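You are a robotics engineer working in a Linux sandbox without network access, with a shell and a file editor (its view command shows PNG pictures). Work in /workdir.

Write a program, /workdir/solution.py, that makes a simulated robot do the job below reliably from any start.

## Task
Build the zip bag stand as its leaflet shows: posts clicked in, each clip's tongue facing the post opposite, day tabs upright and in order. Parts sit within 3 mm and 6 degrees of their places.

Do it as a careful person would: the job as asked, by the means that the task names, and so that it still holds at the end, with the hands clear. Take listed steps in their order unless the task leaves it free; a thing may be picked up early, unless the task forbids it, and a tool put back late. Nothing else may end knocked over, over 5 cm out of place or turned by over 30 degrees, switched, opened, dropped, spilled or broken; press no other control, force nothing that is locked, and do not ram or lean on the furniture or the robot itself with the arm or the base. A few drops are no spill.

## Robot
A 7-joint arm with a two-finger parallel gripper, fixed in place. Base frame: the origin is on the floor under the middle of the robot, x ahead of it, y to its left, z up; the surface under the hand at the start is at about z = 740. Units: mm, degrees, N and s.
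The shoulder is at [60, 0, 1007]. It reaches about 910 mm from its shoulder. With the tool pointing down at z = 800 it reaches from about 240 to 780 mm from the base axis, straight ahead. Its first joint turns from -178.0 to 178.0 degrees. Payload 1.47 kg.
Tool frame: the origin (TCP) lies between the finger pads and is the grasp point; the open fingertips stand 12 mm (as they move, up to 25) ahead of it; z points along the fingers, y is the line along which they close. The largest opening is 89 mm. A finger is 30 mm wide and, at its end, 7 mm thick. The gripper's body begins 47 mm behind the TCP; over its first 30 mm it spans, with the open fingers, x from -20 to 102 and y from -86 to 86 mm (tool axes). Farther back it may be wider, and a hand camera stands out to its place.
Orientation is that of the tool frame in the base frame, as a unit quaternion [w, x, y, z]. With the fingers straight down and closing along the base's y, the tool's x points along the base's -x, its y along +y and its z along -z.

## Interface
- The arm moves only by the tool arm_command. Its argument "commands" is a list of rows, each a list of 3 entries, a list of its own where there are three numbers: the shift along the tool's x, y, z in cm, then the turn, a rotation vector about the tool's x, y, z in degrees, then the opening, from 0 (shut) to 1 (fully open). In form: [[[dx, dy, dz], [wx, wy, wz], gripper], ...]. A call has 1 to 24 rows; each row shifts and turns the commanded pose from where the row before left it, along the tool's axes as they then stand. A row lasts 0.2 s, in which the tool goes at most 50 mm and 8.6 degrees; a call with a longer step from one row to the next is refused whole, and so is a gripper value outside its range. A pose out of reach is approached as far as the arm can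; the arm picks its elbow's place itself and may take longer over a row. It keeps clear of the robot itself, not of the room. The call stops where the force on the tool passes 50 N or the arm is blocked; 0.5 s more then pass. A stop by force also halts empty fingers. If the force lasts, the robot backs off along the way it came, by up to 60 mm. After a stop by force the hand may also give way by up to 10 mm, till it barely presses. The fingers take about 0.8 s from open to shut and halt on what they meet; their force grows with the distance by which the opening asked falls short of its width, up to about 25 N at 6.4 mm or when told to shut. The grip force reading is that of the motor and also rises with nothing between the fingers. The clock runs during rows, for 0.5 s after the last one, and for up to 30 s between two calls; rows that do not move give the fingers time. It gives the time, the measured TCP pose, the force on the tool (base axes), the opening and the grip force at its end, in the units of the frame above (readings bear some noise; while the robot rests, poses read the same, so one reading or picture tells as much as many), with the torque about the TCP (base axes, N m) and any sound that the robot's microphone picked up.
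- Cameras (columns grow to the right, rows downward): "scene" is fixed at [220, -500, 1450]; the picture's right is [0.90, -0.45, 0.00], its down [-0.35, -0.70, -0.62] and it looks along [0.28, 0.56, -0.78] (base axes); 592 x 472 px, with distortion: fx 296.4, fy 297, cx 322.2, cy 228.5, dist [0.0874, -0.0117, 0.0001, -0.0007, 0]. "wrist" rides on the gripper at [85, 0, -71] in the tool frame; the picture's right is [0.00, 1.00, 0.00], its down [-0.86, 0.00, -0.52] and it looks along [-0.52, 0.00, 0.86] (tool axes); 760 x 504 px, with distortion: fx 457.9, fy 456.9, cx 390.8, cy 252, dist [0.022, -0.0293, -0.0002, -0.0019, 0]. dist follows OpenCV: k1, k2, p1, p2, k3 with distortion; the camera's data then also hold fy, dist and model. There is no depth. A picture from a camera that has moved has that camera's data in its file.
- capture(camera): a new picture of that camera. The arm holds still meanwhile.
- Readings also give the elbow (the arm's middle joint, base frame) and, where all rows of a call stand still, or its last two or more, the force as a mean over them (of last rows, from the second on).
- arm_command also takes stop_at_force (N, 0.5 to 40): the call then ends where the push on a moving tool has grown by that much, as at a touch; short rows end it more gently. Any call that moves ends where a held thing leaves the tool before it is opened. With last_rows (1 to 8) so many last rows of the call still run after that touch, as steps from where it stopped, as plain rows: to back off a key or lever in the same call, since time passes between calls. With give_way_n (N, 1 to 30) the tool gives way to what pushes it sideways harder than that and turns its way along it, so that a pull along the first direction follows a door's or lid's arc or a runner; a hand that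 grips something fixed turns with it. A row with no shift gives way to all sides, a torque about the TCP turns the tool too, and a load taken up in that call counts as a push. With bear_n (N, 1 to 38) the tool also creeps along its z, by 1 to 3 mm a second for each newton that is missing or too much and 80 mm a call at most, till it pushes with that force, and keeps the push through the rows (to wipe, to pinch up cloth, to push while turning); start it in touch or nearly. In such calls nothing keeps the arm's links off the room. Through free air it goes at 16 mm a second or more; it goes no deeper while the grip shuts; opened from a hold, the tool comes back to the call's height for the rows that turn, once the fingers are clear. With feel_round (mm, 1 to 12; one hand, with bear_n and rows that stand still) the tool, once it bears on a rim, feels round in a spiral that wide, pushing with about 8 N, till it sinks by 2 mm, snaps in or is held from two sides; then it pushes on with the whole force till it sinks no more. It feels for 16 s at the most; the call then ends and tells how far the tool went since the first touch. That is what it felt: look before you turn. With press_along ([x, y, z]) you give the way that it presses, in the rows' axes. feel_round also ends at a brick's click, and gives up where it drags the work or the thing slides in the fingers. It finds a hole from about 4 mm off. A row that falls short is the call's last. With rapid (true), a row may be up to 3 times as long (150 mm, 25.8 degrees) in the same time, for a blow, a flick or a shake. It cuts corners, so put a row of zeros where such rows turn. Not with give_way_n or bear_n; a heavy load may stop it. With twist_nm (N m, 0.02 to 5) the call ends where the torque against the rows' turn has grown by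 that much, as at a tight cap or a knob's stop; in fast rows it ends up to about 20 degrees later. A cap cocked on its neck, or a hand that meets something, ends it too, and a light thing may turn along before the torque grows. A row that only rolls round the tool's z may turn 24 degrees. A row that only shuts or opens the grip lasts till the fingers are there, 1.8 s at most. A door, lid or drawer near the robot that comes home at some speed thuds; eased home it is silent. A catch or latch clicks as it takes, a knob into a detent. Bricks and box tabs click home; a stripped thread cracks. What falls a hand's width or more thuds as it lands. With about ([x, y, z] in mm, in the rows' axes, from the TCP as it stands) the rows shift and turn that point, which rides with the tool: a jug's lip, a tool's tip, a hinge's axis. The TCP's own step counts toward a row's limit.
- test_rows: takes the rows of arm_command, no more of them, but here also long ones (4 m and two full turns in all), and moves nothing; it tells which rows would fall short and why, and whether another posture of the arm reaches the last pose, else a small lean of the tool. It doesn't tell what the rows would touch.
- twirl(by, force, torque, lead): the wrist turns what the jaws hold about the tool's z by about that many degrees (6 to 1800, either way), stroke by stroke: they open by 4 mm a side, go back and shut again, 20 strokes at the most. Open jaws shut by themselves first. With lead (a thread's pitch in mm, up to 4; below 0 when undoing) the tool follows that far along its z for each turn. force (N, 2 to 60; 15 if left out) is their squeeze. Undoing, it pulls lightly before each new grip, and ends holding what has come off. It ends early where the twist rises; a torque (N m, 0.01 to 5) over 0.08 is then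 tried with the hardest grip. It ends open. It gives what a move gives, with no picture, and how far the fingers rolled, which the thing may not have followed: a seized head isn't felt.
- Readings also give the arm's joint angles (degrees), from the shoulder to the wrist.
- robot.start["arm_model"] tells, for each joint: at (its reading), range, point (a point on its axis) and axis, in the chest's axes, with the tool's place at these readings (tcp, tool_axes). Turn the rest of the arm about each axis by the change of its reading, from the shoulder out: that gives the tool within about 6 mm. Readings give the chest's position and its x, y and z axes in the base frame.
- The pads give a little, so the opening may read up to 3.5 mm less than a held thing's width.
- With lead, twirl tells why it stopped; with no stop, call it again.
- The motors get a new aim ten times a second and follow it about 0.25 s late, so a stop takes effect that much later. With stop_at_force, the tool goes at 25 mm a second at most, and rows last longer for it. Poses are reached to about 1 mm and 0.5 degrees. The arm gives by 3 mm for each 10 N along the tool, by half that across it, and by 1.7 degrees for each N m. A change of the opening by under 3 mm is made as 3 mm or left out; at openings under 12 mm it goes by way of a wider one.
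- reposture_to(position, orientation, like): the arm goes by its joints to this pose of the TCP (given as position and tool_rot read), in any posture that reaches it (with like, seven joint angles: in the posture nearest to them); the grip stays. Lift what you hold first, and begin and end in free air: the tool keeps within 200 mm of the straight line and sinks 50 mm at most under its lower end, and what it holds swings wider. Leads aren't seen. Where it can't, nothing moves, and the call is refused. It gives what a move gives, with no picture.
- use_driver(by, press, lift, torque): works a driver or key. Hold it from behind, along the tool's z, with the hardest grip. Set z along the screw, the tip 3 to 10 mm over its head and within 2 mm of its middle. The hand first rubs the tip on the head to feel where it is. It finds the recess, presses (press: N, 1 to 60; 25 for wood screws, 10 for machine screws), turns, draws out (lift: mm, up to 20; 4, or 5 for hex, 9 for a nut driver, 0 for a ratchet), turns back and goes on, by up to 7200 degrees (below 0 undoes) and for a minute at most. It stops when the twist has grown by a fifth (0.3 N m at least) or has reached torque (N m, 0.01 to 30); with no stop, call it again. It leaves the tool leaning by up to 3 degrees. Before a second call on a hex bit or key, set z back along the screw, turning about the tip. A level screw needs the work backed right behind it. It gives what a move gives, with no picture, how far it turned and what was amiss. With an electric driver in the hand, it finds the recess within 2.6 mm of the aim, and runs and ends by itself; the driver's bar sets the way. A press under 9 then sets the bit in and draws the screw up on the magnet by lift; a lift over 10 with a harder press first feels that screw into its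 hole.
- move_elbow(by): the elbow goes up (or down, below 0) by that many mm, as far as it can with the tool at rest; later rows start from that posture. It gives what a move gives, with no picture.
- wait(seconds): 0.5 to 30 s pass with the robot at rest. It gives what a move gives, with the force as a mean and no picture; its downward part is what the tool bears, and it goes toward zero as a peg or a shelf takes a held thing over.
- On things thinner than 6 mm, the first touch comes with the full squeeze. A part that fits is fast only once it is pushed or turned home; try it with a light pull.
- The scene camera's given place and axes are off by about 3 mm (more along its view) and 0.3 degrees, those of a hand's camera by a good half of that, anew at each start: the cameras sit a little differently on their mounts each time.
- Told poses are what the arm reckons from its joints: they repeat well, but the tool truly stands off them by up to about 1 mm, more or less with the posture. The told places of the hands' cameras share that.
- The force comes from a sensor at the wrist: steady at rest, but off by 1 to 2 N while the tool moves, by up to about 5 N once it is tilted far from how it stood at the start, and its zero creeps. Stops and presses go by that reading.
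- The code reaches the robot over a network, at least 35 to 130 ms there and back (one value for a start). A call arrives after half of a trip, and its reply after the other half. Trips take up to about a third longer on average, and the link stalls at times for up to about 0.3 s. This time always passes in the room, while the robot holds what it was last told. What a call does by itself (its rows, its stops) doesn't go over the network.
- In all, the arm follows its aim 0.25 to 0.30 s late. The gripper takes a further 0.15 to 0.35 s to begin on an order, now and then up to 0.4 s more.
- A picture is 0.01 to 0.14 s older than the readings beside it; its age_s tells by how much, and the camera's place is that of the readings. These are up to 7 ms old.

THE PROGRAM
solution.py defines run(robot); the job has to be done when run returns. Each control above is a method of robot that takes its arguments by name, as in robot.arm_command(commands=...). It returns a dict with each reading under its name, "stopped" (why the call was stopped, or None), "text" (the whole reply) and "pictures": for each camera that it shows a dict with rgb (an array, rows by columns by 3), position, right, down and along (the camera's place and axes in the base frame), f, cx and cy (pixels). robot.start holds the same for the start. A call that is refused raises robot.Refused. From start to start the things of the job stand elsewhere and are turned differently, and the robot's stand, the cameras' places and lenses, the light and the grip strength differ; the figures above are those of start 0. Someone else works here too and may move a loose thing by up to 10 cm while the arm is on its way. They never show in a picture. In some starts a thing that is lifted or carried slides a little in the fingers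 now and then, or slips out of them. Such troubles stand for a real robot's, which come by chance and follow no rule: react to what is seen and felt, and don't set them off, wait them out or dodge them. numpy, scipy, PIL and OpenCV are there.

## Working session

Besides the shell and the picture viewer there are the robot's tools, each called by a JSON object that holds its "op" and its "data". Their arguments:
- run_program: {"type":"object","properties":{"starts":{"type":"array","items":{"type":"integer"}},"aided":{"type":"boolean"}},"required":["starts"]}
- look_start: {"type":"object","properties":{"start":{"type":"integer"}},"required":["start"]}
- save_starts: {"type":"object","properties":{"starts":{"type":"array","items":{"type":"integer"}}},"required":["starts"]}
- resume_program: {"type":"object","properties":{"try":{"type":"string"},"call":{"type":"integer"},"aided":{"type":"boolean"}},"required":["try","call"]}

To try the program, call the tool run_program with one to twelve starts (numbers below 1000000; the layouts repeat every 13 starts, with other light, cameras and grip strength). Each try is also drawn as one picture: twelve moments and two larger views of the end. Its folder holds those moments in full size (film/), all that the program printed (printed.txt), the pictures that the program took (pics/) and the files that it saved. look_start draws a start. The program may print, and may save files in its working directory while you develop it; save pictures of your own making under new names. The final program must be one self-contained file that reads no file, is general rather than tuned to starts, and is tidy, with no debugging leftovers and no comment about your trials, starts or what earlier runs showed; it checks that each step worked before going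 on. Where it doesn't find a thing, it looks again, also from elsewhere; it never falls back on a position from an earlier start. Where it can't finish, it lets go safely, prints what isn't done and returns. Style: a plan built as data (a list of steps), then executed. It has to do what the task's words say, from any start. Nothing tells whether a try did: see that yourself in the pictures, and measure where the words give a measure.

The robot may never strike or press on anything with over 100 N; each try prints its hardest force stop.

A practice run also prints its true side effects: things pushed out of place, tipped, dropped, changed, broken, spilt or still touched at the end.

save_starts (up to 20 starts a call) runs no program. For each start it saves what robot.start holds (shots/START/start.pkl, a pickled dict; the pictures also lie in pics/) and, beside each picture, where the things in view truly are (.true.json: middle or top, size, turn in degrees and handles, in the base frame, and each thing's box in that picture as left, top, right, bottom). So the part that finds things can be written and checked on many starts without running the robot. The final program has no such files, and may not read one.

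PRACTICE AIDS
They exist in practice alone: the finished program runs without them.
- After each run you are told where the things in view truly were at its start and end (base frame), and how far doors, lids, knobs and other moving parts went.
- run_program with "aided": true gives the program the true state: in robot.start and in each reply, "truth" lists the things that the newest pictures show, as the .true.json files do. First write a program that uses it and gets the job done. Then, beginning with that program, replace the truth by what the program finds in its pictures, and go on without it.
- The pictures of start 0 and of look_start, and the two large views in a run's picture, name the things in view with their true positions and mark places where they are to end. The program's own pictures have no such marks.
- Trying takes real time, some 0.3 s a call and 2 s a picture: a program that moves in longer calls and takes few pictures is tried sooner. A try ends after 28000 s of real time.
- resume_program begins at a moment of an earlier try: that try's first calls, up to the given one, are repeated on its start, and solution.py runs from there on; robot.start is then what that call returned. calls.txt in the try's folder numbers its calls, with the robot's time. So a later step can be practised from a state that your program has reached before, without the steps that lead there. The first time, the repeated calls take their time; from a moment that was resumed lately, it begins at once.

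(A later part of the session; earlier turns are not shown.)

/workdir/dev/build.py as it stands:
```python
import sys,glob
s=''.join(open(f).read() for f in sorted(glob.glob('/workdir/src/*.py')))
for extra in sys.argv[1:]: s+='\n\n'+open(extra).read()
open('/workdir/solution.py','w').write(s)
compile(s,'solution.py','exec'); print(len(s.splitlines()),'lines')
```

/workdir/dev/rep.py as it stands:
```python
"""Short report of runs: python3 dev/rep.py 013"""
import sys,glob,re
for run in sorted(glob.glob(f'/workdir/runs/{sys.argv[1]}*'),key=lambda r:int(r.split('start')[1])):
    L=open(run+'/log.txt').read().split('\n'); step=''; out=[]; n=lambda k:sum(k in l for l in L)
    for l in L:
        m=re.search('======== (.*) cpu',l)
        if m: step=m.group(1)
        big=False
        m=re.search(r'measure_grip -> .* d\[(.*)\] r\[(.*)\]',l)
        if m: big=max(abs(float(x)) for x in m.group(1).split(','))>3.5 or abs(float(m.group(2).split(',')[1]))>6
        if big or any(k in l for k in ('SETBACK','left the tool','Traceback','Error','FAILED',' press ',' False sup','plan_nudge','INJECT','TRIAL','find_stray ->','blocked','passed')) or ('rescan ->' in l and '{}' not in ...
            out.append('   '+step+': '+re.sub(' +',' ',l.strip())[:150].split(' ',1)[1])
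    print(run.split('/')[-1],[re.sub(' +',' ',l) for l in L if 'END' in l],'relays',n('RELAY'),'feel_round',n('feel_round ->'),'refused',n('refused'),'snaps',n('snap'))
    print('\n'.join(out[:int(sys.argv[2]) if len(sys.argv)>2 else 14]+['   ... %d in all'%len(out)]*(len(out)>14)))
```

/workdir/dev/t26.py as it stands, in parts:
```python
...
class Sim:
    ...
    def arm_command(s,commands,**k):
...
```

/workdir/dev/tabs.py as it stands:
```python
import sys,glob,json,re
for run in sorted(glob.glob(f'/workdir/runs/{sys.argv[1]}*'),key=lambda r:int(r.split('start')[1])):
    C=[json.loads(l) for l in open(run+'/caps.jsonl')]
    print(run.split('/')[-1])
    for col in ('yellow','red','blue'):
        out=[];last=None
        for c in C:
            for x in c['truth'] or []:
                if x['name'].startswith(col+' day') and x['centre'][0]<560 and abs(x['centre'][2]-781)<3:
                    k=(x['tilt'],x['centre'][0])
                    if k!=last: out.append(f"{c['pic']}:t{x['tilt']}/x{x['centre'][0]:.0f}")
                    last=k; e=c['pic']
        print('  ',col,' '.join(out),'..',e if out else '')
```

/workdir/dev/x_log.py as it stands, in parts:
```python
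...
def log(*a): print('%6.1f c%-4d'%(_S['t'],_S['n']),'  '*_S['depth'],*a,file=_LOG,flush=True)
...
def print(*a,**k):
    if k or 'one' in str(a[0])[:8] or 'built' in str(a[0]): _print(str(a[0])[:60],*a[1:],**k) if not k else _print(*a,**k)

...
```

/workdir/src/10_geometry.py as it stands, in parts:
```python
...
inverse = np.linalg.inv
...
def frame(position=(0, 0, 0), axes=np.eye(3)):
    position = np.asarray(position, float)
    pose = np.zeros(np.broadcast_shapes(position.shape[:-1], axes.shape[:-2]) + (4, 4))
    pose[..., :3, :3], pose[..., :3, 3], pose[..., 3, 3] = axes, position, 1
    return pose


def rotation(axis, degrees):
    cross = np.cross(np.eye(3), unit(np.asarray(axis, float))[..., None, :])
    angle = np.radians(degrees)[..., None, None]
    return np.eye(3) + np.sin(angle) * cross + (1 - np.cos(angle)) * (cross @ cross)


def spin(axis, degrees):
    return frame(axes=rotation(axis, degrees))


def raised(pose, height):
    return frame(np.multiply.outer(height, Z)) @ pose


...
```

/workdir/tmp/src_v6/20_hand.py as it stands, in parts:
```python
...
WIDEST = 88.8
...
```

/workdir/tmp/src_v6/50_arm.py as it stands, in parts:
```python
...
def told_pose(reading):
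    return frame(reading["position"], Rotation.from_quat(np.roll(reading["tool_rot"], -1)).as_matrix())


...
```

{"op": "run_program", "data": {"starts": [104,105,108,110,113,114,115,116], "aided": true}}

```text
start 104: the program ran to its end; ended at 1320 s after 691 calls; force stops 0; side effects: none; picture: runs/026_start104/film.png
truly, at the start (base frame, mm): grey rail middle [718.0, -132.0, 747.0], turned -91.0 degrees; grey rail middle [769.0, -171.0, 747.0], turned -89.0 degrees; green bag clip middle [567.0, -364.0, 753.0], turned -13.0 degrees; green bag clip middle [754.0, -400.0, 753.0], turned 47.0 degrees; green bag clip middle [596.0, -498.0, 753.0], turned -105.0 degrees; green bag clip middle [640.0, -375.0, 753.0], turned 146.0 degrees; green bag clip middle [512.0, -417.0, 753.0], turned -169.0 degrees; green bag clip middle [420.0, -298.0, 753.0], turned 96.0 degrees; yellow day tab middle [735.0, 95.0, 769.0], turned -90.0 degrees; red day tab middle [773.0, 95.0, 769.0], turned -90.0 degrees; blue day tab middle [697.0, 95.0, 769.0], turned -90.0 degrees; white post middle [699.0, 188.0, 749.0], turned -174.0 degrees; white post middle [471.0, 62.0, 749.0], turned -150.0 degrees; white post middle [545.0, 62.0, 813.0], turned 87.0 degrees; white post middle [387.0, 174.0, 749.0], turned 180.0 degrees; white post middle [438.0, -158.0, 749.0], turned 30.0 degrees
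truly, at the end (base frame, mm): grey rail middle [654.0, -150.0, 821.0], turned -90.0 degrees; grey rail middle [557.0, -148.0, 821.0], turned -90.0 degrees; green bag clip middle [650.0, -34.0, 880.0], turned -91.0 degrees; green bag clip middle [561.0, -264.0, 880.0], turned 89.0 degrees; green bag clip middle [561.0, -149.0, 880.0], turned 90.0 degrees; green bag clip middle [561.0, -35.0, 880.0], turned 89.0 degrees; green bag clip middle [649.0, -265.0, 880.0], turned -90.0 degrees; green bag clip middle [649.0, -150.0, 880.0], turned -91.0 degrees; yellow day tab middle [525.0, -34.0, 781.0], turned -90.0 degrees; red day tab middle [525.0, -149.0, 781.0], turned -90.0 degrees; blue day tab middle [525.0, -263.0, 781.0], turned -91.0 degrees; white post middle [557.0, -149.0, 823.0], turned 90.0 degrees; white post middle [653.0, -150.0, 823.0], turned 90.0 degrees; white post middle [654.0, -35.0, 823.0], turned -90.0 degrees; white post middle [558.0, -34.0, 823.0], turned 90.0 degrees; white post middle [653.0, -265.0, 823.0], turned 90.0 degrees
The stand is built.

start 105: the program ran to its end; ended at 1244 s after 648 calls; force stops 0; side effects: none; picture: runs/026_start105/film.png
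truly, at the start (base frame, mm): grey rail middle [721.0, -43.0, 747.0], turned -89.0 degrees; grey rail middle [775.0, -50.0, 747.0], turned -90.0 degrees; green bag clip middle [749.0, -286.0, 753.0], turned -45.0 degrees; green bag clip middle [663.0, -352.0, 753.0], turned -98.0 degrees; green bag clip middle [449.0, -370.0, 753.0], turned -61.0 degrees; green bag clip middle [565.0, -270.0, 753.0], turned -177.0 degrees; green bag clip middle [672.0, -261.0, 753.0], turned -24.0 degrees; green bag clip middle [542.0, -343.0, 753.0], turned 155.0 degrees; yellow day tab middle [725.0, 192.0, 769.0], turned -92.0 degrees; red day tab middle [763.0, 190.0, 769.0], turned -92.0 degrees; blue day tab middle [687.0, 193.0, 769.0], turned -92.0 degrees; white post middle [470.0, 284.0, 749.0], turned -77.0 degrees; white post middle [674.0, 271.0, 749.0], turned 62.0 degrees; white post middle [829.0, 283.0, 749.0], turned 7.0 degrees; white post middle [396.0, 33.0, 749.0], turned 132.0 degrees; white post middle [357.0, 205.0, 749.0], turned -114.0 degrees
truly, at the end (base frame, mm): grey rail middle [653.0, -50.0, 821.0], turned -90.0 degrees; grey rail middle [558.0, -50.0, 821.0], turned -90.0 degrees; green bag clip middle [561.0, 65.0, 880.0], turned 90.0 degrees; green bag clip middle [649.0, -165.0, 880.0], turned -88.0 degrees; green bag clip middle [562.0, -164.0, 880.0], turned 90.0 degrees; green bag clip middle [562.0, -49.0, 880.0], turned 90.0 degrees; green bag clip middle [649.0, 66.0, 880.0], turned -90.0 degrees; green bag clip middle [649.0, -50.0, 880.0], turned -90.0 degrees; yellow day tab middle [525.0, 66.0, 781.0], turned -90.0 degrees; red day tab middle [525.0, -49.0, 781.0], turned -89.0 degrees; blue day tab middle [526.0, -164.0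, 781.0], turned -90.0 degrees; white post middle [653.0, -50.0, 823.0], turned 90.0 degrees; white post middle [557.0, -50.0, 823.0], turned 90.0 degrees; white post middle [557.0, -165.0, 823.0], turned 90.0 degrees; white post middle [653.0, -165.0, 823.0], turned 90.0 degrees; white post middle [557.0, 65.0, 823.0], turned 90.0 degrees
The stand is built.

start 108: the program ran to its end; ended at 1302 s after 681 calls; force stops 0; side effects: none; picture: runs/026_start108/film.png
truly, at the start (base frame, mm): grey rail middle [703.0, -163.0, 747.0], turned -91.0 degrees; grey rail middle [771.0, -155.0, 747.0], turned -92.0 degrees; green bag clip middle [492.0, -463.0, 753.0], turned 156.0 degrees; green bag clip middle [572.0, -459.0, 753.0], turned -143.0 degrees; green bag clip middle [655.0, -381.0, 753.0], turned -129.0 degrees; green bag clip middle [461.0, -287.0, 753.0], turned -81.0 degrees; green bag clip middle [582.0, -376.0, 753.0], turned 77.0 degrees; green bag clip middle [734.0, -398.0, 753.0], turned -156.0 degrees; yellow day tab middle [735.0, 95.0, 769.0], turned -90.0 degrees; red day tab middle [773.0, 95.0, 769.0], turned -90.0 degrees; blue day tab middle [697.0, 95.0, 769.0], turned -90.0 degrees; white post middle [817.0, 176.0, 749.0], turned -86.0 degrees; white post middle [439.0, 108.0, 749.0], turned -56.0 degrees; white post middle [740.0, 21.0, 749.0], turned -92.0 degrees; white post middle [883.0, 50.0, 749.0], turned -119.0 degrees; white post middle [605.0, 185.0, 749.0], turned 72.0 degrees
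truly, at the end (base frame, mm): grey rail middle [654.0, -150.0, 821.0], turned -90.0 degrees; grey rail middle [557.0, -151.0, 821.0], turned -90.0 degrees; green bag clip middle [561.0, -35.0, 880.0], turned 90.0 degrees; green bag clip middle [561.0, -150.0, 880.0], turned 90.0 degrees; green bag clip middle [650.0, -265.0, 880.0], turned -90.0 degrees; green bag clip middle [650.0, -35.0, 880.0], turned -90.0 degrees; green bag clip middle [649.0, -150.0, 880.0], turned -90.0 degrees; green bag clip middle [561.0, -264.0, 880.0], turned 90.0 degrees; yellow day tab middle [526.0, -34.0, 781.0], turned -90.0 degrees; red day tab middle [525.0, -149.0, 781.0], turned -90.0 degrees; blue day tab middle [525.0, -264.0, 781.0], turned -90.0 degrees; white post middle [557.0, -150.0, 823.0], turned 90.0 degrees; white post middle [653.0, -150.0, 823.0], turned 90.0 degrees; white post middle [653.0, -265.0, 823.0], turned 90.0 degrees; white post middle [557.0, -265.0, 823.0], turned 90.0 degrees; white post middle [557.0, -35.0, 823.0], turned 90.0 degrees
The stand is built.

start 110: the program ran to its end; ended at 1381 s after 712 calls; force stops 0; side effects: none; picture: runs/026_start110/film.png
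truly, at the start (base frame, mm): grey rail middle [715.0, -157.0, 747.0], turned -89.0 degrees; grey rail middle [774.0, -199.0, 747.0], turned -86.0 degrees; green bag clip middle [372.0, -373.0, 753.0], turned 8.0 degrees; green bag clip middle [600.0, -454.0, 753.0], turned 8.0 degrees; green bag clip middle [458.0, -231.0, 753.0], turned -55.0 degrees; green bag clip middle [391.0, -439.0, 753.0], turned 64.0 degrees; green bag clip middle [561.0, -380.0, 753.0], turned 81.0 degrees; green bag clip middle [459.0, -295.0, 753.0], turned -50.0 degrees; yellow day tab middle [735.0, 95.0, 769.0], turned -90.0 degrees; red day tab middle [773.0, 95.0, 769.0], turned -90.0 degrees; blue day tab middle [697.0, 95.0, 769.0], turned -90.0 degrees; white post middle [899.0, 120.0, 749.0], turned 162.0 degrees; white post middle [729.0, 187.0, 749.0], turned -129.0 degrees; white post middle [497.0, 146.0, 749.0], turned -3.0 degrees; white post middle [539.0, 212.0, 749.0], turned -115.0 degrees; white post middle [392.0, 86.0, 749.0], turned -173.0 degrees
truly, at the end (base frame, mm): grey rail middle [651.0, -151.0, 821.0], turned -90.0 degrees; grey rail middle [554.0, -151.0, 821.0], turned -90.0 degrees; green bag clip middle [645.0, -266.0, 880.0], turned -91.0 degrees; green bag clip middle [557.0, -265.0, 880.0], turned 90.0 degrees; green bag clip middle [646.0, -151.0, 880.0], turned -90.0 degrees; green bag clip middle [558.0, -150.0, 880.0], turned 90.0 degrees; green bag clip middle [558.0, -35.0, 880.0], turned 90.0 degrees; green bag clip middle [646.0, -36.0, 880.0], turned -90.0 degrees; yellow day tab middle [523.0, -35.0, 781.0], turned -90.0 degrees; red day tab middle [521.0, -151.0, 781.0], turned -90.0 degrees; blue day tab middle [521.0, -265.0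, 781.0], turned -90.0 degrees; white post middle [554.0, -265.0, 823.0], turned 90.0 degrees; white post middle [554.0, -150.0, 823.0], turned 90.0 degrees; white post middle [650.0, -266.0, 823.0], turned 90.0 degrees; white post middle [554.0, -35.0, 823.0], turned 90.0 degrees; white post middle [650.0, -151.0, 823.0], turned 90.0 degrees
The stand is built.

start 113: the program ran to its end; ended at 1657 s after 871 calls; force stops 0; side effects: none; picture: runs/026_start113/film.png
truly, at the start (base frame, mm): grey rail middle [720.0, -150.0, 747.0], turned -90.0 degrees; grey rail middle [788.0, -123.0, 747.0], turned -90.0 degrees; green bag clip middle [426.0, -319.0, 753.0], turned -23.0 degrees; green bag clip middle [417.0, -244.0, 753.0], turned 165.0 degrees; green bag clip middle [609.0, -418.0, 753.0], turned 96.0 degrees; green bag clip middle [692.0, -473.0, 753.0], turned 113.0 degrees; green bag clip middle [774.0, -389.0, 753.0], turned 164.0 degrees; green bag clip middle [451.0, -482.0, 753.0], turned -85.0 degrees; yellow day tab middle [735.0, 95.0, 769.0], turned -90.0 degrees; red day tab middle [773.0, 95.0, 769.0], turned -90.0 degrees; blue day tab middle [697.0, 95.0, 769.0], turned -90.0 degrees; white post middle [387.0, 44.0, 749.0], turned 7.0 degrees; white post middle [424.0, 86.0, 749.0], turned -9.0 degrees; white post middle [407.0, -151.0, 749.0], turned 118.0 degrees; white post middle [654.0, 177.0, 751.0], turned -155.0 degrees; white post middle [527.0, 183.0, 750.0], turned -105.0 degrees
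truly, at the end (base frame, mm): grey rail middle [654.0, -150.0, 821.0], turned -89.0 degrees; grey rail middle [558.0, -152.0, 821.0], turned -90.0 degrees; green bag clip middle [650.0, -151.0, 880.0], turned -89.0 degrees; green bag clip middle [649.0, -35.0, 880.0], turned -89.0 degrees; green bag clip middle [652.0, -266.0, 880.0], turned -89.0 degrees; green bag clip middle [562.0, -151.0, 880.0], turned 91.0 degrees; green bag clip middle [563.0, -266.0, 880.0], turned 90.0 degrees; green bag clip middle [561.0, -36.0, 880.0], turned 90.0 degrees; yellow day tab middle [525.0, -37.0, 781.0], turned -90.0 degrees; red day tab middle [526.0, -151.0, 781.0], turned -88.0 degrees; blue day tab middle [528.0, -267.0, 781.0], turned -89.0 degrees; white post middle [655.0, -265.0, 823.0], turned 90.0 degrees; white post middle [558.0, -151.0, 823.0], turned -90.0 degrees; white post middle [557.0, -36.0, 823.0], turned 90.0 degrees; white post middle [559.0, -266.0, 823.0], turned 91.0 degrees; white post middle [654.0, -150.0, 823.0], turned 91.0 degrees
The stand is built.

start 114: the program ran to its end; ended at 1721 s after 959 calls; force stops 0; side effects: none; picture: runs/026_start114/film.png
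truly, at the start (base frame, mm): grey rail middle [707.0, -150.0, 747.0], turned -90.0 degrees; grey rail middle [756.0, -158.0, 747.0], turned -89.0 degrees; green bag clip middle [477.0, -172.0, 753.0], turned 179.0 degrees; green bag clip middle [731.0, -474.0, 753.0], turned -133.0 degrees; green bag clip middle [638.0, -404.0, 753.0], turned -48.0 degrees; green bag clip middle [579.0, -479.0, 753.0], turned 166.0 degrees; green bag clip middle [480.0, -472.0, 753.0], turned 32.0 degrees; green bag clip middle [429.0, -268.0, 753.0], turned 49.0 degrees; yellow day tab middle [718.0, 98.0, 769.0], turned -85.0 degrees; red day tab middle [756.0, 102.0, 769.0], turned -85.0 degrees; blue day tab middle [680.0, 95.0, 769.0], turned -85.0 degrees; white post middle [553.0, 201.0, 751.0], turned -180.0 degrees; white post middle [422.0, 15.0, 749.0], turned -79.0 degrees; white post middle [836.0, 101.0, 749.0], turned 140.0 degrees; white post middle [496.0, 142.0, 753.0], turned -13.0 degrees; white post middle [816.0, 208.0, 749.0], turned 79.0 degrees
truly, at the end (base frame, mm): grey rail middle [649.0, -151.0, 821.0], turned -91.0 degrees; grey rail middle [553.0, -149.0, 821.0], turned -91.0 degrees; green bag clip middle [646.0, -36.0, 880.0], turned -91.0 degrees; green bag clip middle [555.0, -265.0, 880.0], turned 89.0 degrees; green bag clip middle [643.0, -265.0, 880.0], turned -92.0 degrees; green bag clip middle [557.0, -150.0, 880.0], turned 89.0 degrees; green bag clip middle [557.0, -35.0, 880.0], turned 89.0 degrees; green bag clip middle [645.0, -151.0, 880.0], turned -91.0 degrees; yellow day tab middle [521.0, -33.0, 781.0], turned -91.0 degrees; red day tab middle [520.0, -150.0, 781.0], turned -91.0 degrees; blue day tab middle [519.0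, -263.0, 781.0], turned -91.0 degrees; white post middle [552.0, -149.0, 823.0], turned 89.0 degrees; white post middle [650.0, -36.0, 823.0], turned 89.0 degrees; white post middle [647.0, -266.0, 823.0], turned 89.0 degrees; white post middle [551.0, -264.0, 823.0], turned 89.0 degrees; white post middle [554.0, -34.0, 823.0], turned 89.0 degrees
The stand is built.

start 115: the program ran to its end; ended at 1412 s after 781 calls; force stops 0; side effects: none; picture: runs/026_start115/film.png
truly, at the start (base frame, mm): grey rail middle [713.0, -134.0, 747.0], turned -93.0 degrees; grey rail middle [780.0, -71.0, 747.0], turned -98.0 degrees; green bag clip middle [612.0, -373.0, 753.0], turned 178.0 degrees; green bag clip middle [466.0, -157.0, 753.0], turned -111.0 degrees; green bag clip middle [489.0, -334.0, 753.0], turned 133.0 degrees; green bag clip middle [462.0, -270.0, 753.0], turned -96.0 degrees; green bag clip middle [636.0, -426.0, 753.0], turned 127.0 degrees; green bag clip middle [749.0, -337.0, 753.0], turned -16.0 degrees; yellow day tab middle [701.0, 129.0, 769.0], turned -84.0 degrees; red day tab middle [738.0, 133.0, 769.0], turned -84.0 degrees; blue day tab middle [663.0, 125.0, 769.0], turned -84.0 degrees; white post middle [599.0, 205.0, 752.0], turned -92.0 degrees; white post middle [547.0, 257.0, 749.0], turned -84.0 degrees; white post middle [789.0, 150.0, 805.0], turned -148.0 degrees; white post middle [386.0, -87.0, 749.0], turned 165.0 degrees; white post middle [865.0, 220.0, 749.0], turned -157.0 degrees
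truly, at the end (base frame, mm): grey rail middle [652.0, -99.0, 821.0], turned -90.0 degrees; grey rail middle [557.0, -100.0, 821.0], turned -90.0 degrees; green bag clip middle [560.0, 16.0, 880.0], turned 90.0 degrees; green bag clip middle [649.0, 16.0, 880.0], turned -90.0 degrees; green bag clip middle [649.0, -215.0, 880.0], turned -90.0 degrees; green bag clip middle [649.0, -100.0, 880.0], turned -89.0 degrees; green bag clip middle [561.0, -214.0, 880.0], turned 90.0 degrees; green bag clip middle [561.0, -100.0, 880.0], turned 90.0 degrees; yellow day tab middle [524.0, 15.0, 781.0], turned -90.0 degrees; red day tab middle [524.0, -100.0, 781.0], turned -90.0 degrees; blue day tab middle [525.0, -215.0, 781.0], turned -90.0 degrees; white post middle [557.0, -100.0, 823.0], turned 90.0 degrees; white post middle [653.0, -215.0, 823.0], turned 90.0 degrees; white post middle [652.0, 15.0, 823.0], turned -90.0 degrees; white post middle [653.0, -100.0, 823.0], turned 90.0 degrees; white post middle [557.0, -215.0, 823.0], turned 90.0 degrees
The stand is built.

start 116: the program ran to its end; ended at 1706 s after 877 calls; force stops 0; side effects: none; picture: runs/026_start116/film.png
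truly, at the start (base frame, mm): grey rail middle [706.0, -244.0, 747.0], turned 92.0 degrees; grey rail middle [758.0, -52.0, 747.0], turned -90.0 degrees; green bag clip middle [588.0, -324.0, 753.0], turned -178.0 degrees; green bag clip middle [355.0, -191.0, 753.0], turned 48.0 degrees; green bag clip middle [414.0, -44.0, 753.0], turned -166.0 degrees; green bag clip middle [538.0, -422.0, 753.0], turned -62.0 degrees; green bag clip middle [469.0, -130.0, 753.0], turned 11.0 degrees; green bag clip middle [428.0, -233.0, 753.0], turned -59.0 degrees; yellow day tab middle [785.0, 187.0, 769.0], turned -71.0 degrees; red day tab middle [821.0, 199.0, 769.0], turned -71.0 degrees; blue day tab middle [749.0, 174.0, 769.0], turned -71.0 degrees; white post middle [494.0, 303.0, 805.0], turned 159.0 degrees; white post middle [707.0, -17.0, 749.0], turned 175.0 degrees; white post middle [645.0, 291.0, 749.0], turned 22.0 degrees; white post middle [308.0, 74.0, 749.0], turned 43.0 degrees; white post middle [445.0, 62.0, 749.0], turned 150.0 degrees
truly, at the end (base frame, mm): grey rail middle [653.0, -49.0, 821.0], turned 90.0 degrees; grey rail middle [557.0, -51.0, 821.0], turned -90.0 degrees; green bag clip middle [561.0, -50.0, 880.0], turned 90.0 degrees; green bag clip middle [649.0, -164.0, 880.0], turned -91.0 degrees; green bag clip middle [649.0, -50.0, 880.0], turned -90.0 degrees; green bag clip middle [561.0, -165.0, 880.0], turned 89.0 degrees; green bag clip middle [649.0, 65.0, 880.0], turned -90.0 degrees; green bag clip middle [561.0, 65.0, 880.0], turned 90.0 degrees; yellow day tab middle [526.0, 66.0, 781.0], turned -89.0 degrees; red day tab middle [525.0, -50.0, 781.0], turned -89.0 degrees; blue day tab middle [524.0, -165.0, 781.0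], turned -90.0 degrees; white post middle [653.0, -50.0, 823.0], turned 90.0 degrees; white post middle [653.0, -165.0, 823.0], turned 90.0 degrees; white post middle [557.0, -165.0, 823.0], turned 90.0 degrees; white post middle [557.0, -50.0, 823.0], turned -90.0 degrees; white post middle [557.0, 65.0, 823.0], turned 90.0 degrees
The stand is built.
```

```bash
cd /workdir; python3 dev/rep.py 026 25 | grep -v "measure_grip" | cut -c1-170; python3 dev/tabs.py 026
```

```text
026_start104 ['1319.7 c691 END cpu 198 rss 501'] relays 3 feel_round 1 refused 9 snaps 6
   back rail: c289 !! pick SETBACK the fingers did not close squarely on the rail
   back rail: c319 find_stray -> pic 87 at [ 716. -212. 747.] 12 views doubted rail | rail [ 715.8 -211.9 746.9] t0 y89 truth [716.0, -213.0, 747.0] t0 y-91.0
   WED tab: c644 sighted -> TUE tab False sup 0.77 d[1.68, 0.39, -0.06] r[-0.0, 5.9, 0.2]
   WED tab: c644 !! inspect SETBACK not in its seat: TUE tab
026_start105 ['1243.7 c648 END cpu 208 rss 477'] relays 3 feel_round 5 refused 4 snaps 6
   front right post: c242 plan_nudge (False, array([-48., -6., -0.]), array([813., 280., 748.]), array([ 0.5, 0.2, -0.9]))
   front right post: c246 !! nudge SETBACK the post had to be moved into the open
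   front right post: c270 find_stray -> pic 75 at [801. 282. 749.] 9 views doubted post | post [801.1 282.4 748.3] t93 y-2 truth [800.0, 282.0, 749.0] t92 y-2.0 lack
   back middle clip: c389 !! pick SETBACK the clip lies otherwise than it seemed
   back right clip: c420 !! pick SETBACK the clip lies otherwise than it seemed
026_start108 ['1301.9 c681 END cpu 194 rss 342'] relays 4 feel_round 1 refused 9 snaps 6
   back left post: c113 !! line_up SETBACK the grip does not suit the seat
   back left post: c115 !! line_up SETBACK the grip does not suit the seat
   back left post: c125 !! lay_down SETBACK the post is not seen where it was laid
   back left post: c164 find_stray -> pic 62 at [395. 221. 749.] 12 views doubted post | post [395.5 220.7 748.8] t92 y-90 truth [395.0, 220.0, 749.0] t92 y-90.0 l
026_start110 ['1381.3 c712 END cpu 240 rss 485'] relays 6 feel_round 4 refused 5 snaps 6
   front left post: c234 press
   front middle post: c252 glide -> short [0.4 0.1 6.2] F[-0.1 -0.1 -0.2] w0.0 {'stop_at_force': 7} STOP stopped in row 14: the held thing left the tool; t
   front middle post: c252 !! lift SETBACK the post slipped out
   front middle post: c283 find_stray -> pic 81 at [752. 159. 750.] 12 views doubted post | post [752.5 158.8 749.2] t93 y-126 truth [752.0, 159.0, 749.0] t93 y-126.0
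   front right post: c326 plan_nudge (True, array([-60., 104., 0.]), array([840., 223., 748.]), array([ 0.6, 0.4, -0.7]))
   front right post: c334 !! nudge SETBACK the post had to be moved into the open
   front right post: c356 find_stray -> pic 97 at [842. 222. 749.] 9 views doubted post | post [842.2 221.6 749. ] t93 y-18 truth [841.0, 222.0, 749.0] t92 y162.0 la
026_start113 ['1656.7 c871 END cpu 161 rss 508'] relays 4 feel_round 6 refused 10 snaps 6
   back right post: c163 !! pick SETBACK the fingers did not close squarely on the post
   back right post: c209 find_stray -> pic 72 at [409. -83. 749.] 12 views doubted post | post [409.9 -82.4 748.8] t92 y108 truth [410.0, -82.0, 749.0] t92 y108.0 l
   front left post: c250 !! lay_down SETBACK the post is not seen where it was laid
   front left post: c291 find_stray -> pic 98 at [379. 266. 748.] 12 views doubted post | post [379.2 266.4 749. ] t92 y180 truth [379.0, 267.0, 749.0] t92 y180.0 l
   front right post: c383 press
   front right post: c390 sighted -> front right post False sup 0.40 d[0.28, 0.35, 0.05] r[-0.4, 0.3, -0.2]
   front right post: c405 sighted -> front right post False sup 0.00 d[0.0, 0.0, 0.0] r[0.0, 0.0, 0.0]
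   front right post: c405 !! inspect SETBACK not in its seat: front right post
   front right post: c447 find_stray -> pic 138 at [ 559. -267. 823.] 12 views doubted post | post [ 575.2 -269.5 783.5] t108 y-79 truth [576.0, -269.0, 784.0] t108 
   WED tab: c822 sighted -> MON tab False sup 0.76 d[2.56, -0.46, 0.16] r[0.0, 7.6, 0.2]
   WED tab: c822 !! inspect SETBACK not in its seat: MON tab
026_start114 ['1721.1 c959 END cpu 270 rss 541'] relays 4 feel_round 3 refused 6 snaps 6
   : c88 survey -> {'post': 5} err [0.0, 0.01, -0.01, -0.0, 0.01, -0.02, 0.0, 1.77, 0.21, -1.44, 0.03, 0.02, 0.12] base [ 592.8 -149.9 740. ] r[ -0. 
   front right post: c276 !! choose SETBACK no post can be taken
   front right post: c390 find_stray -> pic 123 at [489. 135. 748.] 12 views doubted post | post [488.8 134.3 748.7] t92 y-20 truth [489.0, 134.0, 749.0] t92 y-20.0 
   back right clip: c538 sighted -> back right clip False sup 0.83 d[-4.43, -0.39, -0.65] r[0.3, -0.2, -1.5]
   TUE tab: c658 !! pick SETBACK the TUE tab lies otherwise than it seemed
   TUE tab: c671 reposture_to thud the held thing left the tool; the commanded pose is now the measured one
   TUE tab: c672 !! line_up SETBACK the held thing left the tool; the commanded pose is now the measured one
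   TUE tab: c672 !! recover SETBACK the TUE tab slipped out
   TUE tab: c712 find_stray -> pic 191 at [476. -1. 744.] 12 views doubted TUE tab | TUE tab [476.7 -0.9 742.1] t89 y16 truth [477.0, -1.0, 742.0] t90 y-16
   TUE tab: c733 plan_nudge (True, array([-60., 104., 0.]), array([416., 103., 742.]), array([-0., -0., -1.]))
   TUE tab: c740 !! nudge SETBACK the TUE tab had to be moved into the open
   TUE tab: c776 find_stray -> pic 217 at [419. 100. 741.] 12 views doubted TUE tab | TUE tab [419.7 99.9 741.9] t89 y16 truth [420.0, 100.0, 742.0] t90 y-
   WED tab: c861 sighted -> TUE tab False sup 0.79 d[2.12, 0.69, -0.03] r[0.2, 7.1, 0.3]
   WED tab: c861 !! inspect SETBACK not in its seat: TUE tab
   TUE tab: c912 sighted -> TUE tab False sup 0.74 d[-2.46, 0.44, -0.33] r[-0.3, -8.1, 0.1]
   TUE tab: c912 !! inspect SETBACK not in its seat: TUE tab
   ... 18 in all
026_start115 ['1411.5 c781 END cpu 230 rss 485'] relays 4 feel_round 2 refused 4 snaps 6
   back middle post: c132 !! seat SETBACK the part did not find its seat
   back middle post: c147 !! seat SETBACK the part did not find its seat
   back middle post: c199 find_stray -> pic 68 at [379. -3. 748.] 12 views doubted post | post [379.8 -2.3 748.8] t92 y-180 truth [380.0, -2.0, 749.0] t92 y-180.0 la
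   front left post: c314 !! line_up SETBACK the part or the base has shifted
   front middle post: c336 !! pick SETBACK the post is not where it was seen
   front middle post: c376 find_stray -> pic 114 at [599. 204. 752.] 12 views doubted post | post [598.5 204.3 752.6] t93 y88 truth [599.0, 205.0, 752.0] t93 y-92.0 l
   front right post: c416 plan_nudge (False, array([-62., -27., -0.]), array([837., 215., 749.]), array([ 0.6, 0.4, -0.7]))
   front right post: c420 !! nudge SETBACK the post had to be moved into the open
   front right post: c440 find_stray -> pic 130 at [845. 206. 749.] 9 views doubted post | post [845.3 206.4 748.9] t92 y-110 truth [846.0, 207.0, 749.0] t92 y-110.0
026_start116 ['1706.3 c877 END cpu 298 rss 510'] relays 5 feel_round 4 refused 9 snaps 6
   back middle post: c177 reposture_to None the held thing left the tool; the commanded pose is now the measured one
   back middle post: c178 !! line_up SETBACK the held thing left the tool; the commanded pose is now the measured one
   back middle post: c178 !! recover SETBACK the post slipped out
   back middle post: c214 find_stray -> pic 70 at [ 614. -290. 749.] 12 views doubted post | post [ 614.4 -290. 749.1] t92 y25 truth [614.0, -291.0, 749.0] t92 y25.0
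   back middle post: c220 find_stray -> pic 73 at [ 575. -354. 753.] 12 views doubted clip | clip [ 574.6 -354.3 753.9] t1 y-147 truth [574.0, -355.0, 753.0] t0 y-14
   front right post: c378 plan_nudge (True, array([ 13., -22., 0.]), array([658., 270., 749.]), array([-0.2, 0.4, -0.9]))
   front right post: c386 !! nudge SETBACK the post had to be moved into the open
   front right post: c424 find_stray -> pic 122 at [657. 271. 749.] 12 views doubted post | post [657. 271.2 749. ] t92 y-158 truth [657.0, 270.0, 749.0] t92 y22.0 l
   WED tab: c776 sighted -> MON tab False sup 0.81 d[2.32, 0.38, 0.01] r[-0.2, 7.0, 0.1]
   WED tab: c776 !! inspect SETBACK not in its seat: MON tab
   MON tab: c828 sighted -> MON tab False sup 0.82 d[1.51, 0.45, -0.11] r[-0.1, 5.3, 0.2]
   MON tab: c828 !! inspect SETBACK not in its seat: MON tab
   ... 18 in all
026_start104
   yellow 124:t0/x525 125:t1/x525 127:t0/x526 135:t0/x525 .. 167
   red 136:t5/x527 144:t6/x527 160:t0/x525 .. 167
   blue 143:t0/x524 144:t0/x525 .. 167
026_start105
   yellow 124:t0/x525 .. 152
   red 131:t1/x525 134:t0/x525 .. 152
   blue 141:t1/x525 142:t2/x525 144:t2/x526 .. 152
026_start108
   yellow 133:t1/x525 134:t1/x526 135:t0/x526 .. 160
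   red 142:t1/x525 144:t0/x525 .. 160
   blue 150:t0/x525 .. 160
026_start110
   yellow 142:t2/x521 143:t3/x521 144:t3/x522 145:t0/x523 .. 170
   red 152:t1/x522 154:t0/x521 .. 170
   blue 161:t0/x521 .. 170
026_start113
   yellow 183:t1/x524 184:t1/x525 185:t7/x528 192:t8/x528 218:t1/x524 219:t0/x525 .. 227
   red 192:t0/x526 .. 227
   blue 202:t1/x526 203:t2/x527 205:t0/x528 .. 227
026_start114
   yellow 167:t3/x523 170:t0/x521 .. 274
   red 222:t1/x520 225:t8/x523 249:t3/x519 250:t4/x520 252:t8/x518 265:t1/x520 267:t0/x520 .. 274
   blue 232:t0/x519 233:t1/x519 235:t0/x519 .. 274
026_start115
   yellow 175:t0/x524 .. 203
   red 184:t0/x524 .. 203
   blue 193:t1/x524 194:t1/x525 195:t0/x525 .. 203
026_start116
   yellow 167:t8/x527 197:t4/x524 201:t5/x527 217:t0/x525 220:t4/x526 .. 228
   red 173:t1/x525 176:t0/x525 .. 228
   blue 183:t2/x525 186:t0/x524 .. 228
```

```bash
cd /workdir; python3 - <<'E'
import glob,re
for r in sorted(glob.glob('runs/026_*')):
    print(r); row=[]
    for l in open(r+'/log.txt'):
        m=re.search(r'PEEK (\S+) (\d+) \(\[(.*)\], (\d+)\) F \[(.*?)\] tcp \[(.*?)\]',l)
        if m:
            c=[float(x) for x in m.group(3).split(',')]; F=[float(x) for x in m.group(5).split()]; T=[float(x) for x in m.group(6).split()]
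            if m.group(1)=='lined': T0=T; F0=F; row=[m.group(2)]
            row.append('%s t%s x%d z%d F%.1f/%.1f dx%.1f'%(m.group(1).replace('glide','g')[:4],m.group(4),c[0]%100,c[2]%100,F[0]-F0[0],F[2]-F0[2],T[0]-T0[0]) if m.group(1)!='lined' else 't%s x%d'%(m.group(4),c[0]%100))
            if m.group(1)=='opened': print('  ',' | '.join(row))
E
```

```text
runs/026_start104
   123 | t1 x24 | g5 t0 x25 z83 F1.6/0.0 dx0.5 | g1.5 t1 x25 z81 F0.4/1.0 dx0.4 | ease t1 x25 z81 F0.3/-0.3 dx0.8 | open t0 x26 z81 F0.0/-0.3 dx1.0
   132 | t1 x24 | g5 t1 x25 z84 F2.7/1.3 dx0.8 | g1.5 t1 x25 z84 F2.8/-0.7 dx0.9 | ease t1 x25 z84 F0.1/0.3 dx1.2 | open t5 x27 z81 F0.3/0.6 dx1.2
   141 | t0 x24 | g5 t0 x24 z84 F2.3/0.5 dx0.2 | g1.5 t0 x24 z81 F1.4/0.9 dx0.4 | ease t0 x25 z81 F-0.5/-0.2 dx0.7 | open t0 x25 z81 F0.1/0.3 dx0.9
   156 | t1 x24 | g5 t1 x24 z84 F0.9/0.3 dx0.2 | g1.5 t1 x24 z84 F1.9/-1.2 dx0.2 | ease t1 x24 z85 F0.1/-0.7 dx0.3 | open t0 x25 z81 F-0.5/-0.1 dx0.2
runs/026_start105
   120 | t1 x22 | g5 t1 x24 z85 F2.0/0.5 dx1.6 | g1.5 t1 x25 z85 F0.6/0.7 dx1.7 | ease t1 x25 z85 F0.2/0.2 dx1.7 | open t0 x25 z81 F0.2/0.2 dx1.7
   129 | t0 x22 | g5 t1 x24 z91 F2.0/1.0 dx2.2 | feel t1 x25 z81 F-0.7/1.4 dx2.9 | g1.5 t1 x25 z81 F-0.7/0.3 dx2.8 | ease t1 x25 z81 F0.5/0.3 dx2.8 | open t0 x25 z81 F-0.2/0.2 dx2.8
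   139 | t0 x22 | g5 t0 x24 z91 F0.9/0.3 dx1.9 | feel t1 x25 z81 F0.1/1.0 dx2.4 | g1.5 t2 x25 z81 F0.1/0.3 dx2.4 | ease t2 x25 z81 F0.0/0.2 dx2.4 | open t2 x26 z81 F-0.1/0.1 dx2.3
runs/026_start108
   131 | t1 x24 | g5 t1 x25 z84 F0.6/0.2 dx0.9 | g1.5 t1 x25 z81 F0.3/0.8 dx0.9 | ease t1 x26 z81 F0.1/0.5 dx1.7 | open t0 x26 z81 F0.5/0.3 dx1.7
   140 | t1 x24 | g5 t0 x25 z84 F2.4/0.5 dx0.4 | g1.5 t1 x25 z83 F0.6/-0.1 dx0.7 | ease t1 x25 z83 F-0.3/0.0 dx1.2 | open t0 x25 z81 F-0.4/0.0 dx1.2
   149 | t0 x23 | g5 t0 x25 z83 F1.4/0.3 dx1.2 | g1.5 t0 x25 z81 F0.1/0.1 dx1.1 | ease t0 x25 z81 F0.1/0.3 dx1.1 | open t0 x25 z81 F0.0/-0.2 dx1.1
runs/026_start110
   140 | t1 x14 | g5 t1 x18 z93 F1.6/3.4 dx2.5 | feel t2 x21 z81 F2.1/3.2 dx5.5 | g1.5 t3 x21 z81 F1.8/2.7 dx5.3 | ease t3 x22 z81 F0.0/2.5 dx5.7 | open t0 x23 z81 F1.7/1.8 dx6.7
   150 | t1 x22 | g5 t0 x21 z84 F1.6/0.4 dx-0.8 | g1.5 t1 x22 z82 F0.5/-0.7 dx-0.7 | ease t1 x22 z82 F0.2/-0.5 dx-0.6 | open t0 x21 z81 F-0.1/0.0 dx-1.4
   159 | t0 x20 | g5 t0 x21 z84 F1.8/0.3 dx1.4 | g1.5 t0 x21 z81 F0.4/0.3 dx1.4 | ease t0 x21 z81 F0.0/0.3 dx1.4 | open t0 x21 z81 F-0.2/-0.2 dx1.4
runs/026_start113
   181 | t1 x24 | g5 t1 x24 z85 F2.9/0.9 dx-0.2 | g1.5 t1 x24 z83 F1.7/0.0 dx0.0 | ease t1 x25 z83 F0.1/0.2 dx0.1 | open t7 x28 z81 F-0.3/0.4 dx0.1
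   190 | t0 x24 | g5 t0 x26 z89 F1.9/0.2 dx1.4 | feel t0 x26 z81 F-2.8/11.9 dx2.1 | g1.5 t0 x26 z81 F0.0/0.8 dx2.1 | ease t0 x26 z81 F-0.1/-0.4 dx2.1 | open t0 x26 z81 F-0.1/0.3 dx2.1
   200 | t0 x26 | g5 t1 x27 z90 F0.5/0.7 dx0.4 | feel t1 x26 z81 F0.5/1.6 dx-0.5 | g1.5 t2 x27 z81 F-0.3/-0.1 dx0.0 | ease t2 x27 z81 F0.0/-0.2 dx0.0 | open t0 x28 z81 F0.4/-0.4 dx0.0
   216 | t0 x24 | g5 t1 x24 z84 F2.3/1.0 dx0.4 | g1.5 t1 x24 z81 F0.7/1.1 dx0.7 | ease t0 x25 z81 F0.4/0.5 dx0.8 | open t0 x25 z81 F-0.1/0.4 dx0.8
runs/026_start114
   166 | t3 x23 | g5 t3 x23 z82 F0.0/0.1 dx-0.5 | g1.5 t3 x23 z81 F0.3/0.0 dx-0.4 | ease t3 x23 z81 F0.1/-0.2 dx-0.4 | open t0 x21 z81 F-0.4/-0.2 dx-0.5
   221 | t1 x19 | g5 t1 x20 z83 F-0.1/-0.5 dx1.3 | g1.5 t1 x20 z81 F-0.2/0.1 dx1.3 | ease t1 x20 z81 F0.0/-0.2 dx1.4 | open t8 x23 z81 F-0.1/-0.1 dx1.4
   230 | t0 x17 | g5 t1 x18 z90 F1.3/-0.3 dx0.7 | feel t0 x19 z81 F-1.2/6.6 dx2.0 | g1.5 t1 x19 z81 F-0.1/1.4 dx1.6 | ease t1 x19 z81 F-0.3/0.6 dx1.7 | open t0 x19 z81 F0.2/0.0 dx1.7
   247 | t3 x17 | g5 t3 x19 z90 F1.4/0.5 dx1.7 | feel t3 x19 z81 F1.2/0.9 dx1.7 | g1.5 t4 x20 z81 F0.0/1.2 dx1.7 | ease t4 x20 z81 F-0.1/0.4 dx1.6 | open t8 x18 z81 F0.2/0.4 dx1.6
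   263 | t1 x19 | g5 t1 x20 z85 F1.8/0.8 dx0.6 | g1.5 t1 x20 z81 F0.8/0.4 dx0.4 | ease t1 x20 z82 F0.0/-0.7 dx0.8 | open t0 x20 z81 F-0.3/-0.3 dx1.0
runs/026_start115
   173 | t1 x23 | g5 t0 x24 z84 F2.0/0.7 dx0.8 | g1.5 t0 x24 z81 F1.1/1.2 dx0.7 | ease t0 x24 z81 F0.3/0.4 dx0.7 | open t0 x24 z81 F0.0/0.1 dx0.7
   182 | t0 x23 | g5 t0 x24 z84 F2.5/0.3 dx0.2 | g1.5 t0 x24 z81 F0.3/0.7 dx0.4 | ease t0 x24 z81 F0.4/-0.2 dx0.4 | open t0 x24 z81 F-0.4/0.0 dx0.4
   191 | t1 x24 | g5 t1 x24 z84 F2.5/0.8 dx0.1 | g1.5 t1 x24 z83 F3.1/-0.2 dx0.1 | ease t1 x25 z83 F0.2/0.2 dx1.1 | open t0 x25 z81 F0.3/0.3 dx1.1
runs/026_start116
   163 | t1 x24 | g5 t0 x25 z85 F2.1/0.6 dx0.8 | g1.5 t0 x25 z84 F2.6/-0.6 dx0.5 | ease t0 x25 z84 F0.4/-0.1 dx0.7 | open t8 x27 z81 F0.1/-0.1 dx0.7
   172 | t1 x24 | g5 t1 x25 z83 F0.5/0.0 dx0.8 | g1.5 t1 x25 z81 F0.0/0.4 dx1.1 | ease t1 x25 z81 F0.0/0.0 dx1.2 | open t0 x25 z81 F0.0/0.1 dx1.2
   182 | t2 x25 | g5 t2 x25 z83 F0.0/0.1 dx0.5 | g1.5 t2 x25 z81 F0.0/1.2 dx0.4 | ease t2 x25 z81 F0.0/1.3 dx0.4 | open t0 x24 z81 F-0.1/0.5 dx0.3
   200 | t5 x26 | g5 t5 x27 z83 F0.3/0.2 dx1.8 | g1.5 t5 x27 z81 F0.1/0.5 dx1.6 | ease t5 x27 z81 F0.2/0.3 dx1.5 | open t5 x27 z81 F0.6/0.5 dx2.1
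   216 | t0 x24 | g5 t0 x25 z83 F0.6/-0.4 dx1.5 | g1.5 t0 x25 z81 F-0.4/0.0 dx1.5 | ease t0 x25 z82 F0.5/-0.3 dx1.4 | open t4 x26 z81 F-0.5/-0.3 dx1.4
```

```bash
cd /workdir; grep -n "PEEK" runs/026_start116/log.txt | head -5 | cut -c1-140; grep -n -E "^ *(6[0-9][0-9]|7[0-9][0-9])\b" runs/026_start116/calls.txt | sed -n '85,100p' | cut -c1-150; head -3 runs/026_start116/calls.txt | cut -c1-200
```

```text
510:1369.7 c659       PEEK lined 163 ([524.0, 66.0, 801.0], 1) F [-0.8 -0.8  0.6] tcp [520.   65.5 832.9]
512:1372.4 c661       PEEK glide5 164 ([525.0, 65.0, 785.0], 0) F [ 1.3 -0.7  1.2] tcp [520.8  65.8 817.4]
514:1373.8 c663       PEEK glide1.5 165 ([525.0, 66.0, 784.0], 0) F [ 1.8 -0.8  0. ] tcp [520.5  65.9 816.6]
516:1377.2 c667       PEEK ease 166 ([525.0, 66.0, 784.0], 0) F [-0.4 -0.4  0.5] tcp [520.7  65.9 816.7]
519:1378.5 c669         PEEK opened 167 ([527.0, 66.0, 781.0], 8) F [-0.7 -0.5  0.5] tcp [520.7  65.9 816.7]
684:684 1411.6 s reposture_to
685:685 1412.9 s reposture_to
686:686 1414.2 s reposture_to
687:687 1416.3 s reposture_to
688:688 1417.9 s reposture_to
689:689 1419.3 s reposture_to
690:690 1422.3 s reposture_to
691:691 1423.5 s reposture_to
692:692 1426.4 s arm_command
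693:693 1430.2 s arm_command
694:694 1430.3 s capture
695:695 1431.3 s arm_command
696:696 1431.5 s capture
697:697 1434.0 s arm_command
698:698 1434.1 s capture
699:699 1436.3 s arm_command
1 1.3 s arm_command
2 3.3 s arm_command
3 5.8 s reposture_to
```

```bash
cd /workdir; grep -E " 137[2-9]\.[0-9] s" runs/026_start116/calls.txt; cat > dev/x_kick.py <<'E'
def run(robot):
    rng=np.random.default_rng(1); st=dict(aim=told_pose(robot.start),r=robot.start,o=0.0)
    def rows(target,opening,n=2,still=1,**k):
        a=st['aim']; way=target[:3,3]-a[:3,3]; turn=Rotation.from_matrix(a[:3,:3].T@target[:3,:3]).as_rotvec(degrees=True)
        R=[[(way@a[:3,:3]@rotation(turn,np.linalg.norm(turn)*j/n)/n/10).tolist(),(turn/n).tolist(),opening/WIDEST] for j in range(n)]+[[[0,0,0],[0,0,0],opening/WIDEST]]*still
        st['r']=robot.arm_command(commands=R,**k); st['aim']=target
    def opens(ws): st['r']=robot.arm_command(commands=[[[0,0,0],[0,0,0],w/WIDEST] for w in ws])
    def look():
        o=robot.capture(camera='wrist'); x=[x for x in o['truth'] if 'yellow day' in x['name']][0]; return x['centre'],x['tilt']
    P=raised(st['aim'],-3); foot=frame((525,66,758)); res={}
    rows(P,0); opens([55]); c,t=look()
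    for trial in range(120):
        method='ABCDE'[trial%5]
        pads=frame(P[:3,3]+18*P[:3,2]); G=frame((rng.uniform(-3,1),0,rng.uniform(-3,2)))@pads@spin(Y,rng.uniform(-6,0))@inverse(pads)@P
        lean=t*np.sign(c[0]-525.2) if t>1 else 0
        rows(foot@spin(Y,lean)@inverse(foot)@G,58); opens([0])
        rows(raised(G,2.5),0,3); F0=np.array(st['r']['wrist_force'])
        if abs(lean)>5: rows(frame((0.5*np.sign(lean),0,0))@st['aim'],0)
        if method in 'BCE': rows(raised(st['aim'],-2.5-(1.3 if method=='E' else 0.5)),0)
        F=np.array(st['r']['wrist_force'])-F0; c0,t0=look()
        if method in 'AB': opens([54.7])
        else: opens([38]); opens([41,41,44,44,47,47,47,50,55])
        c,t=look(); res.setdefault(method,[]).append((t0,t))
        print(trial,method,'F',F.round(1),c0,t0,'->',c,t)
        if abs(c[2]-781)>3 or abs(c[0]-525)>6: break
    for m,v in res.items(): print('RES',m,' '.join('%d>%d'%p for p in v))
E
python3 dev/build.py dev/x_kick.py
```

```text
658 1372.4 s arm_command
659 1372.5 s capture
660 1373.8 s arm_command
661 1374.0 s capture
662 1375.0 s arm_command
663 1376.1 s arm_command
664 1377.2 s arm_command
665 1377.3 s capture
666 1378.5 s arm_command
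667 1378.7 s capture
2047 lines
```

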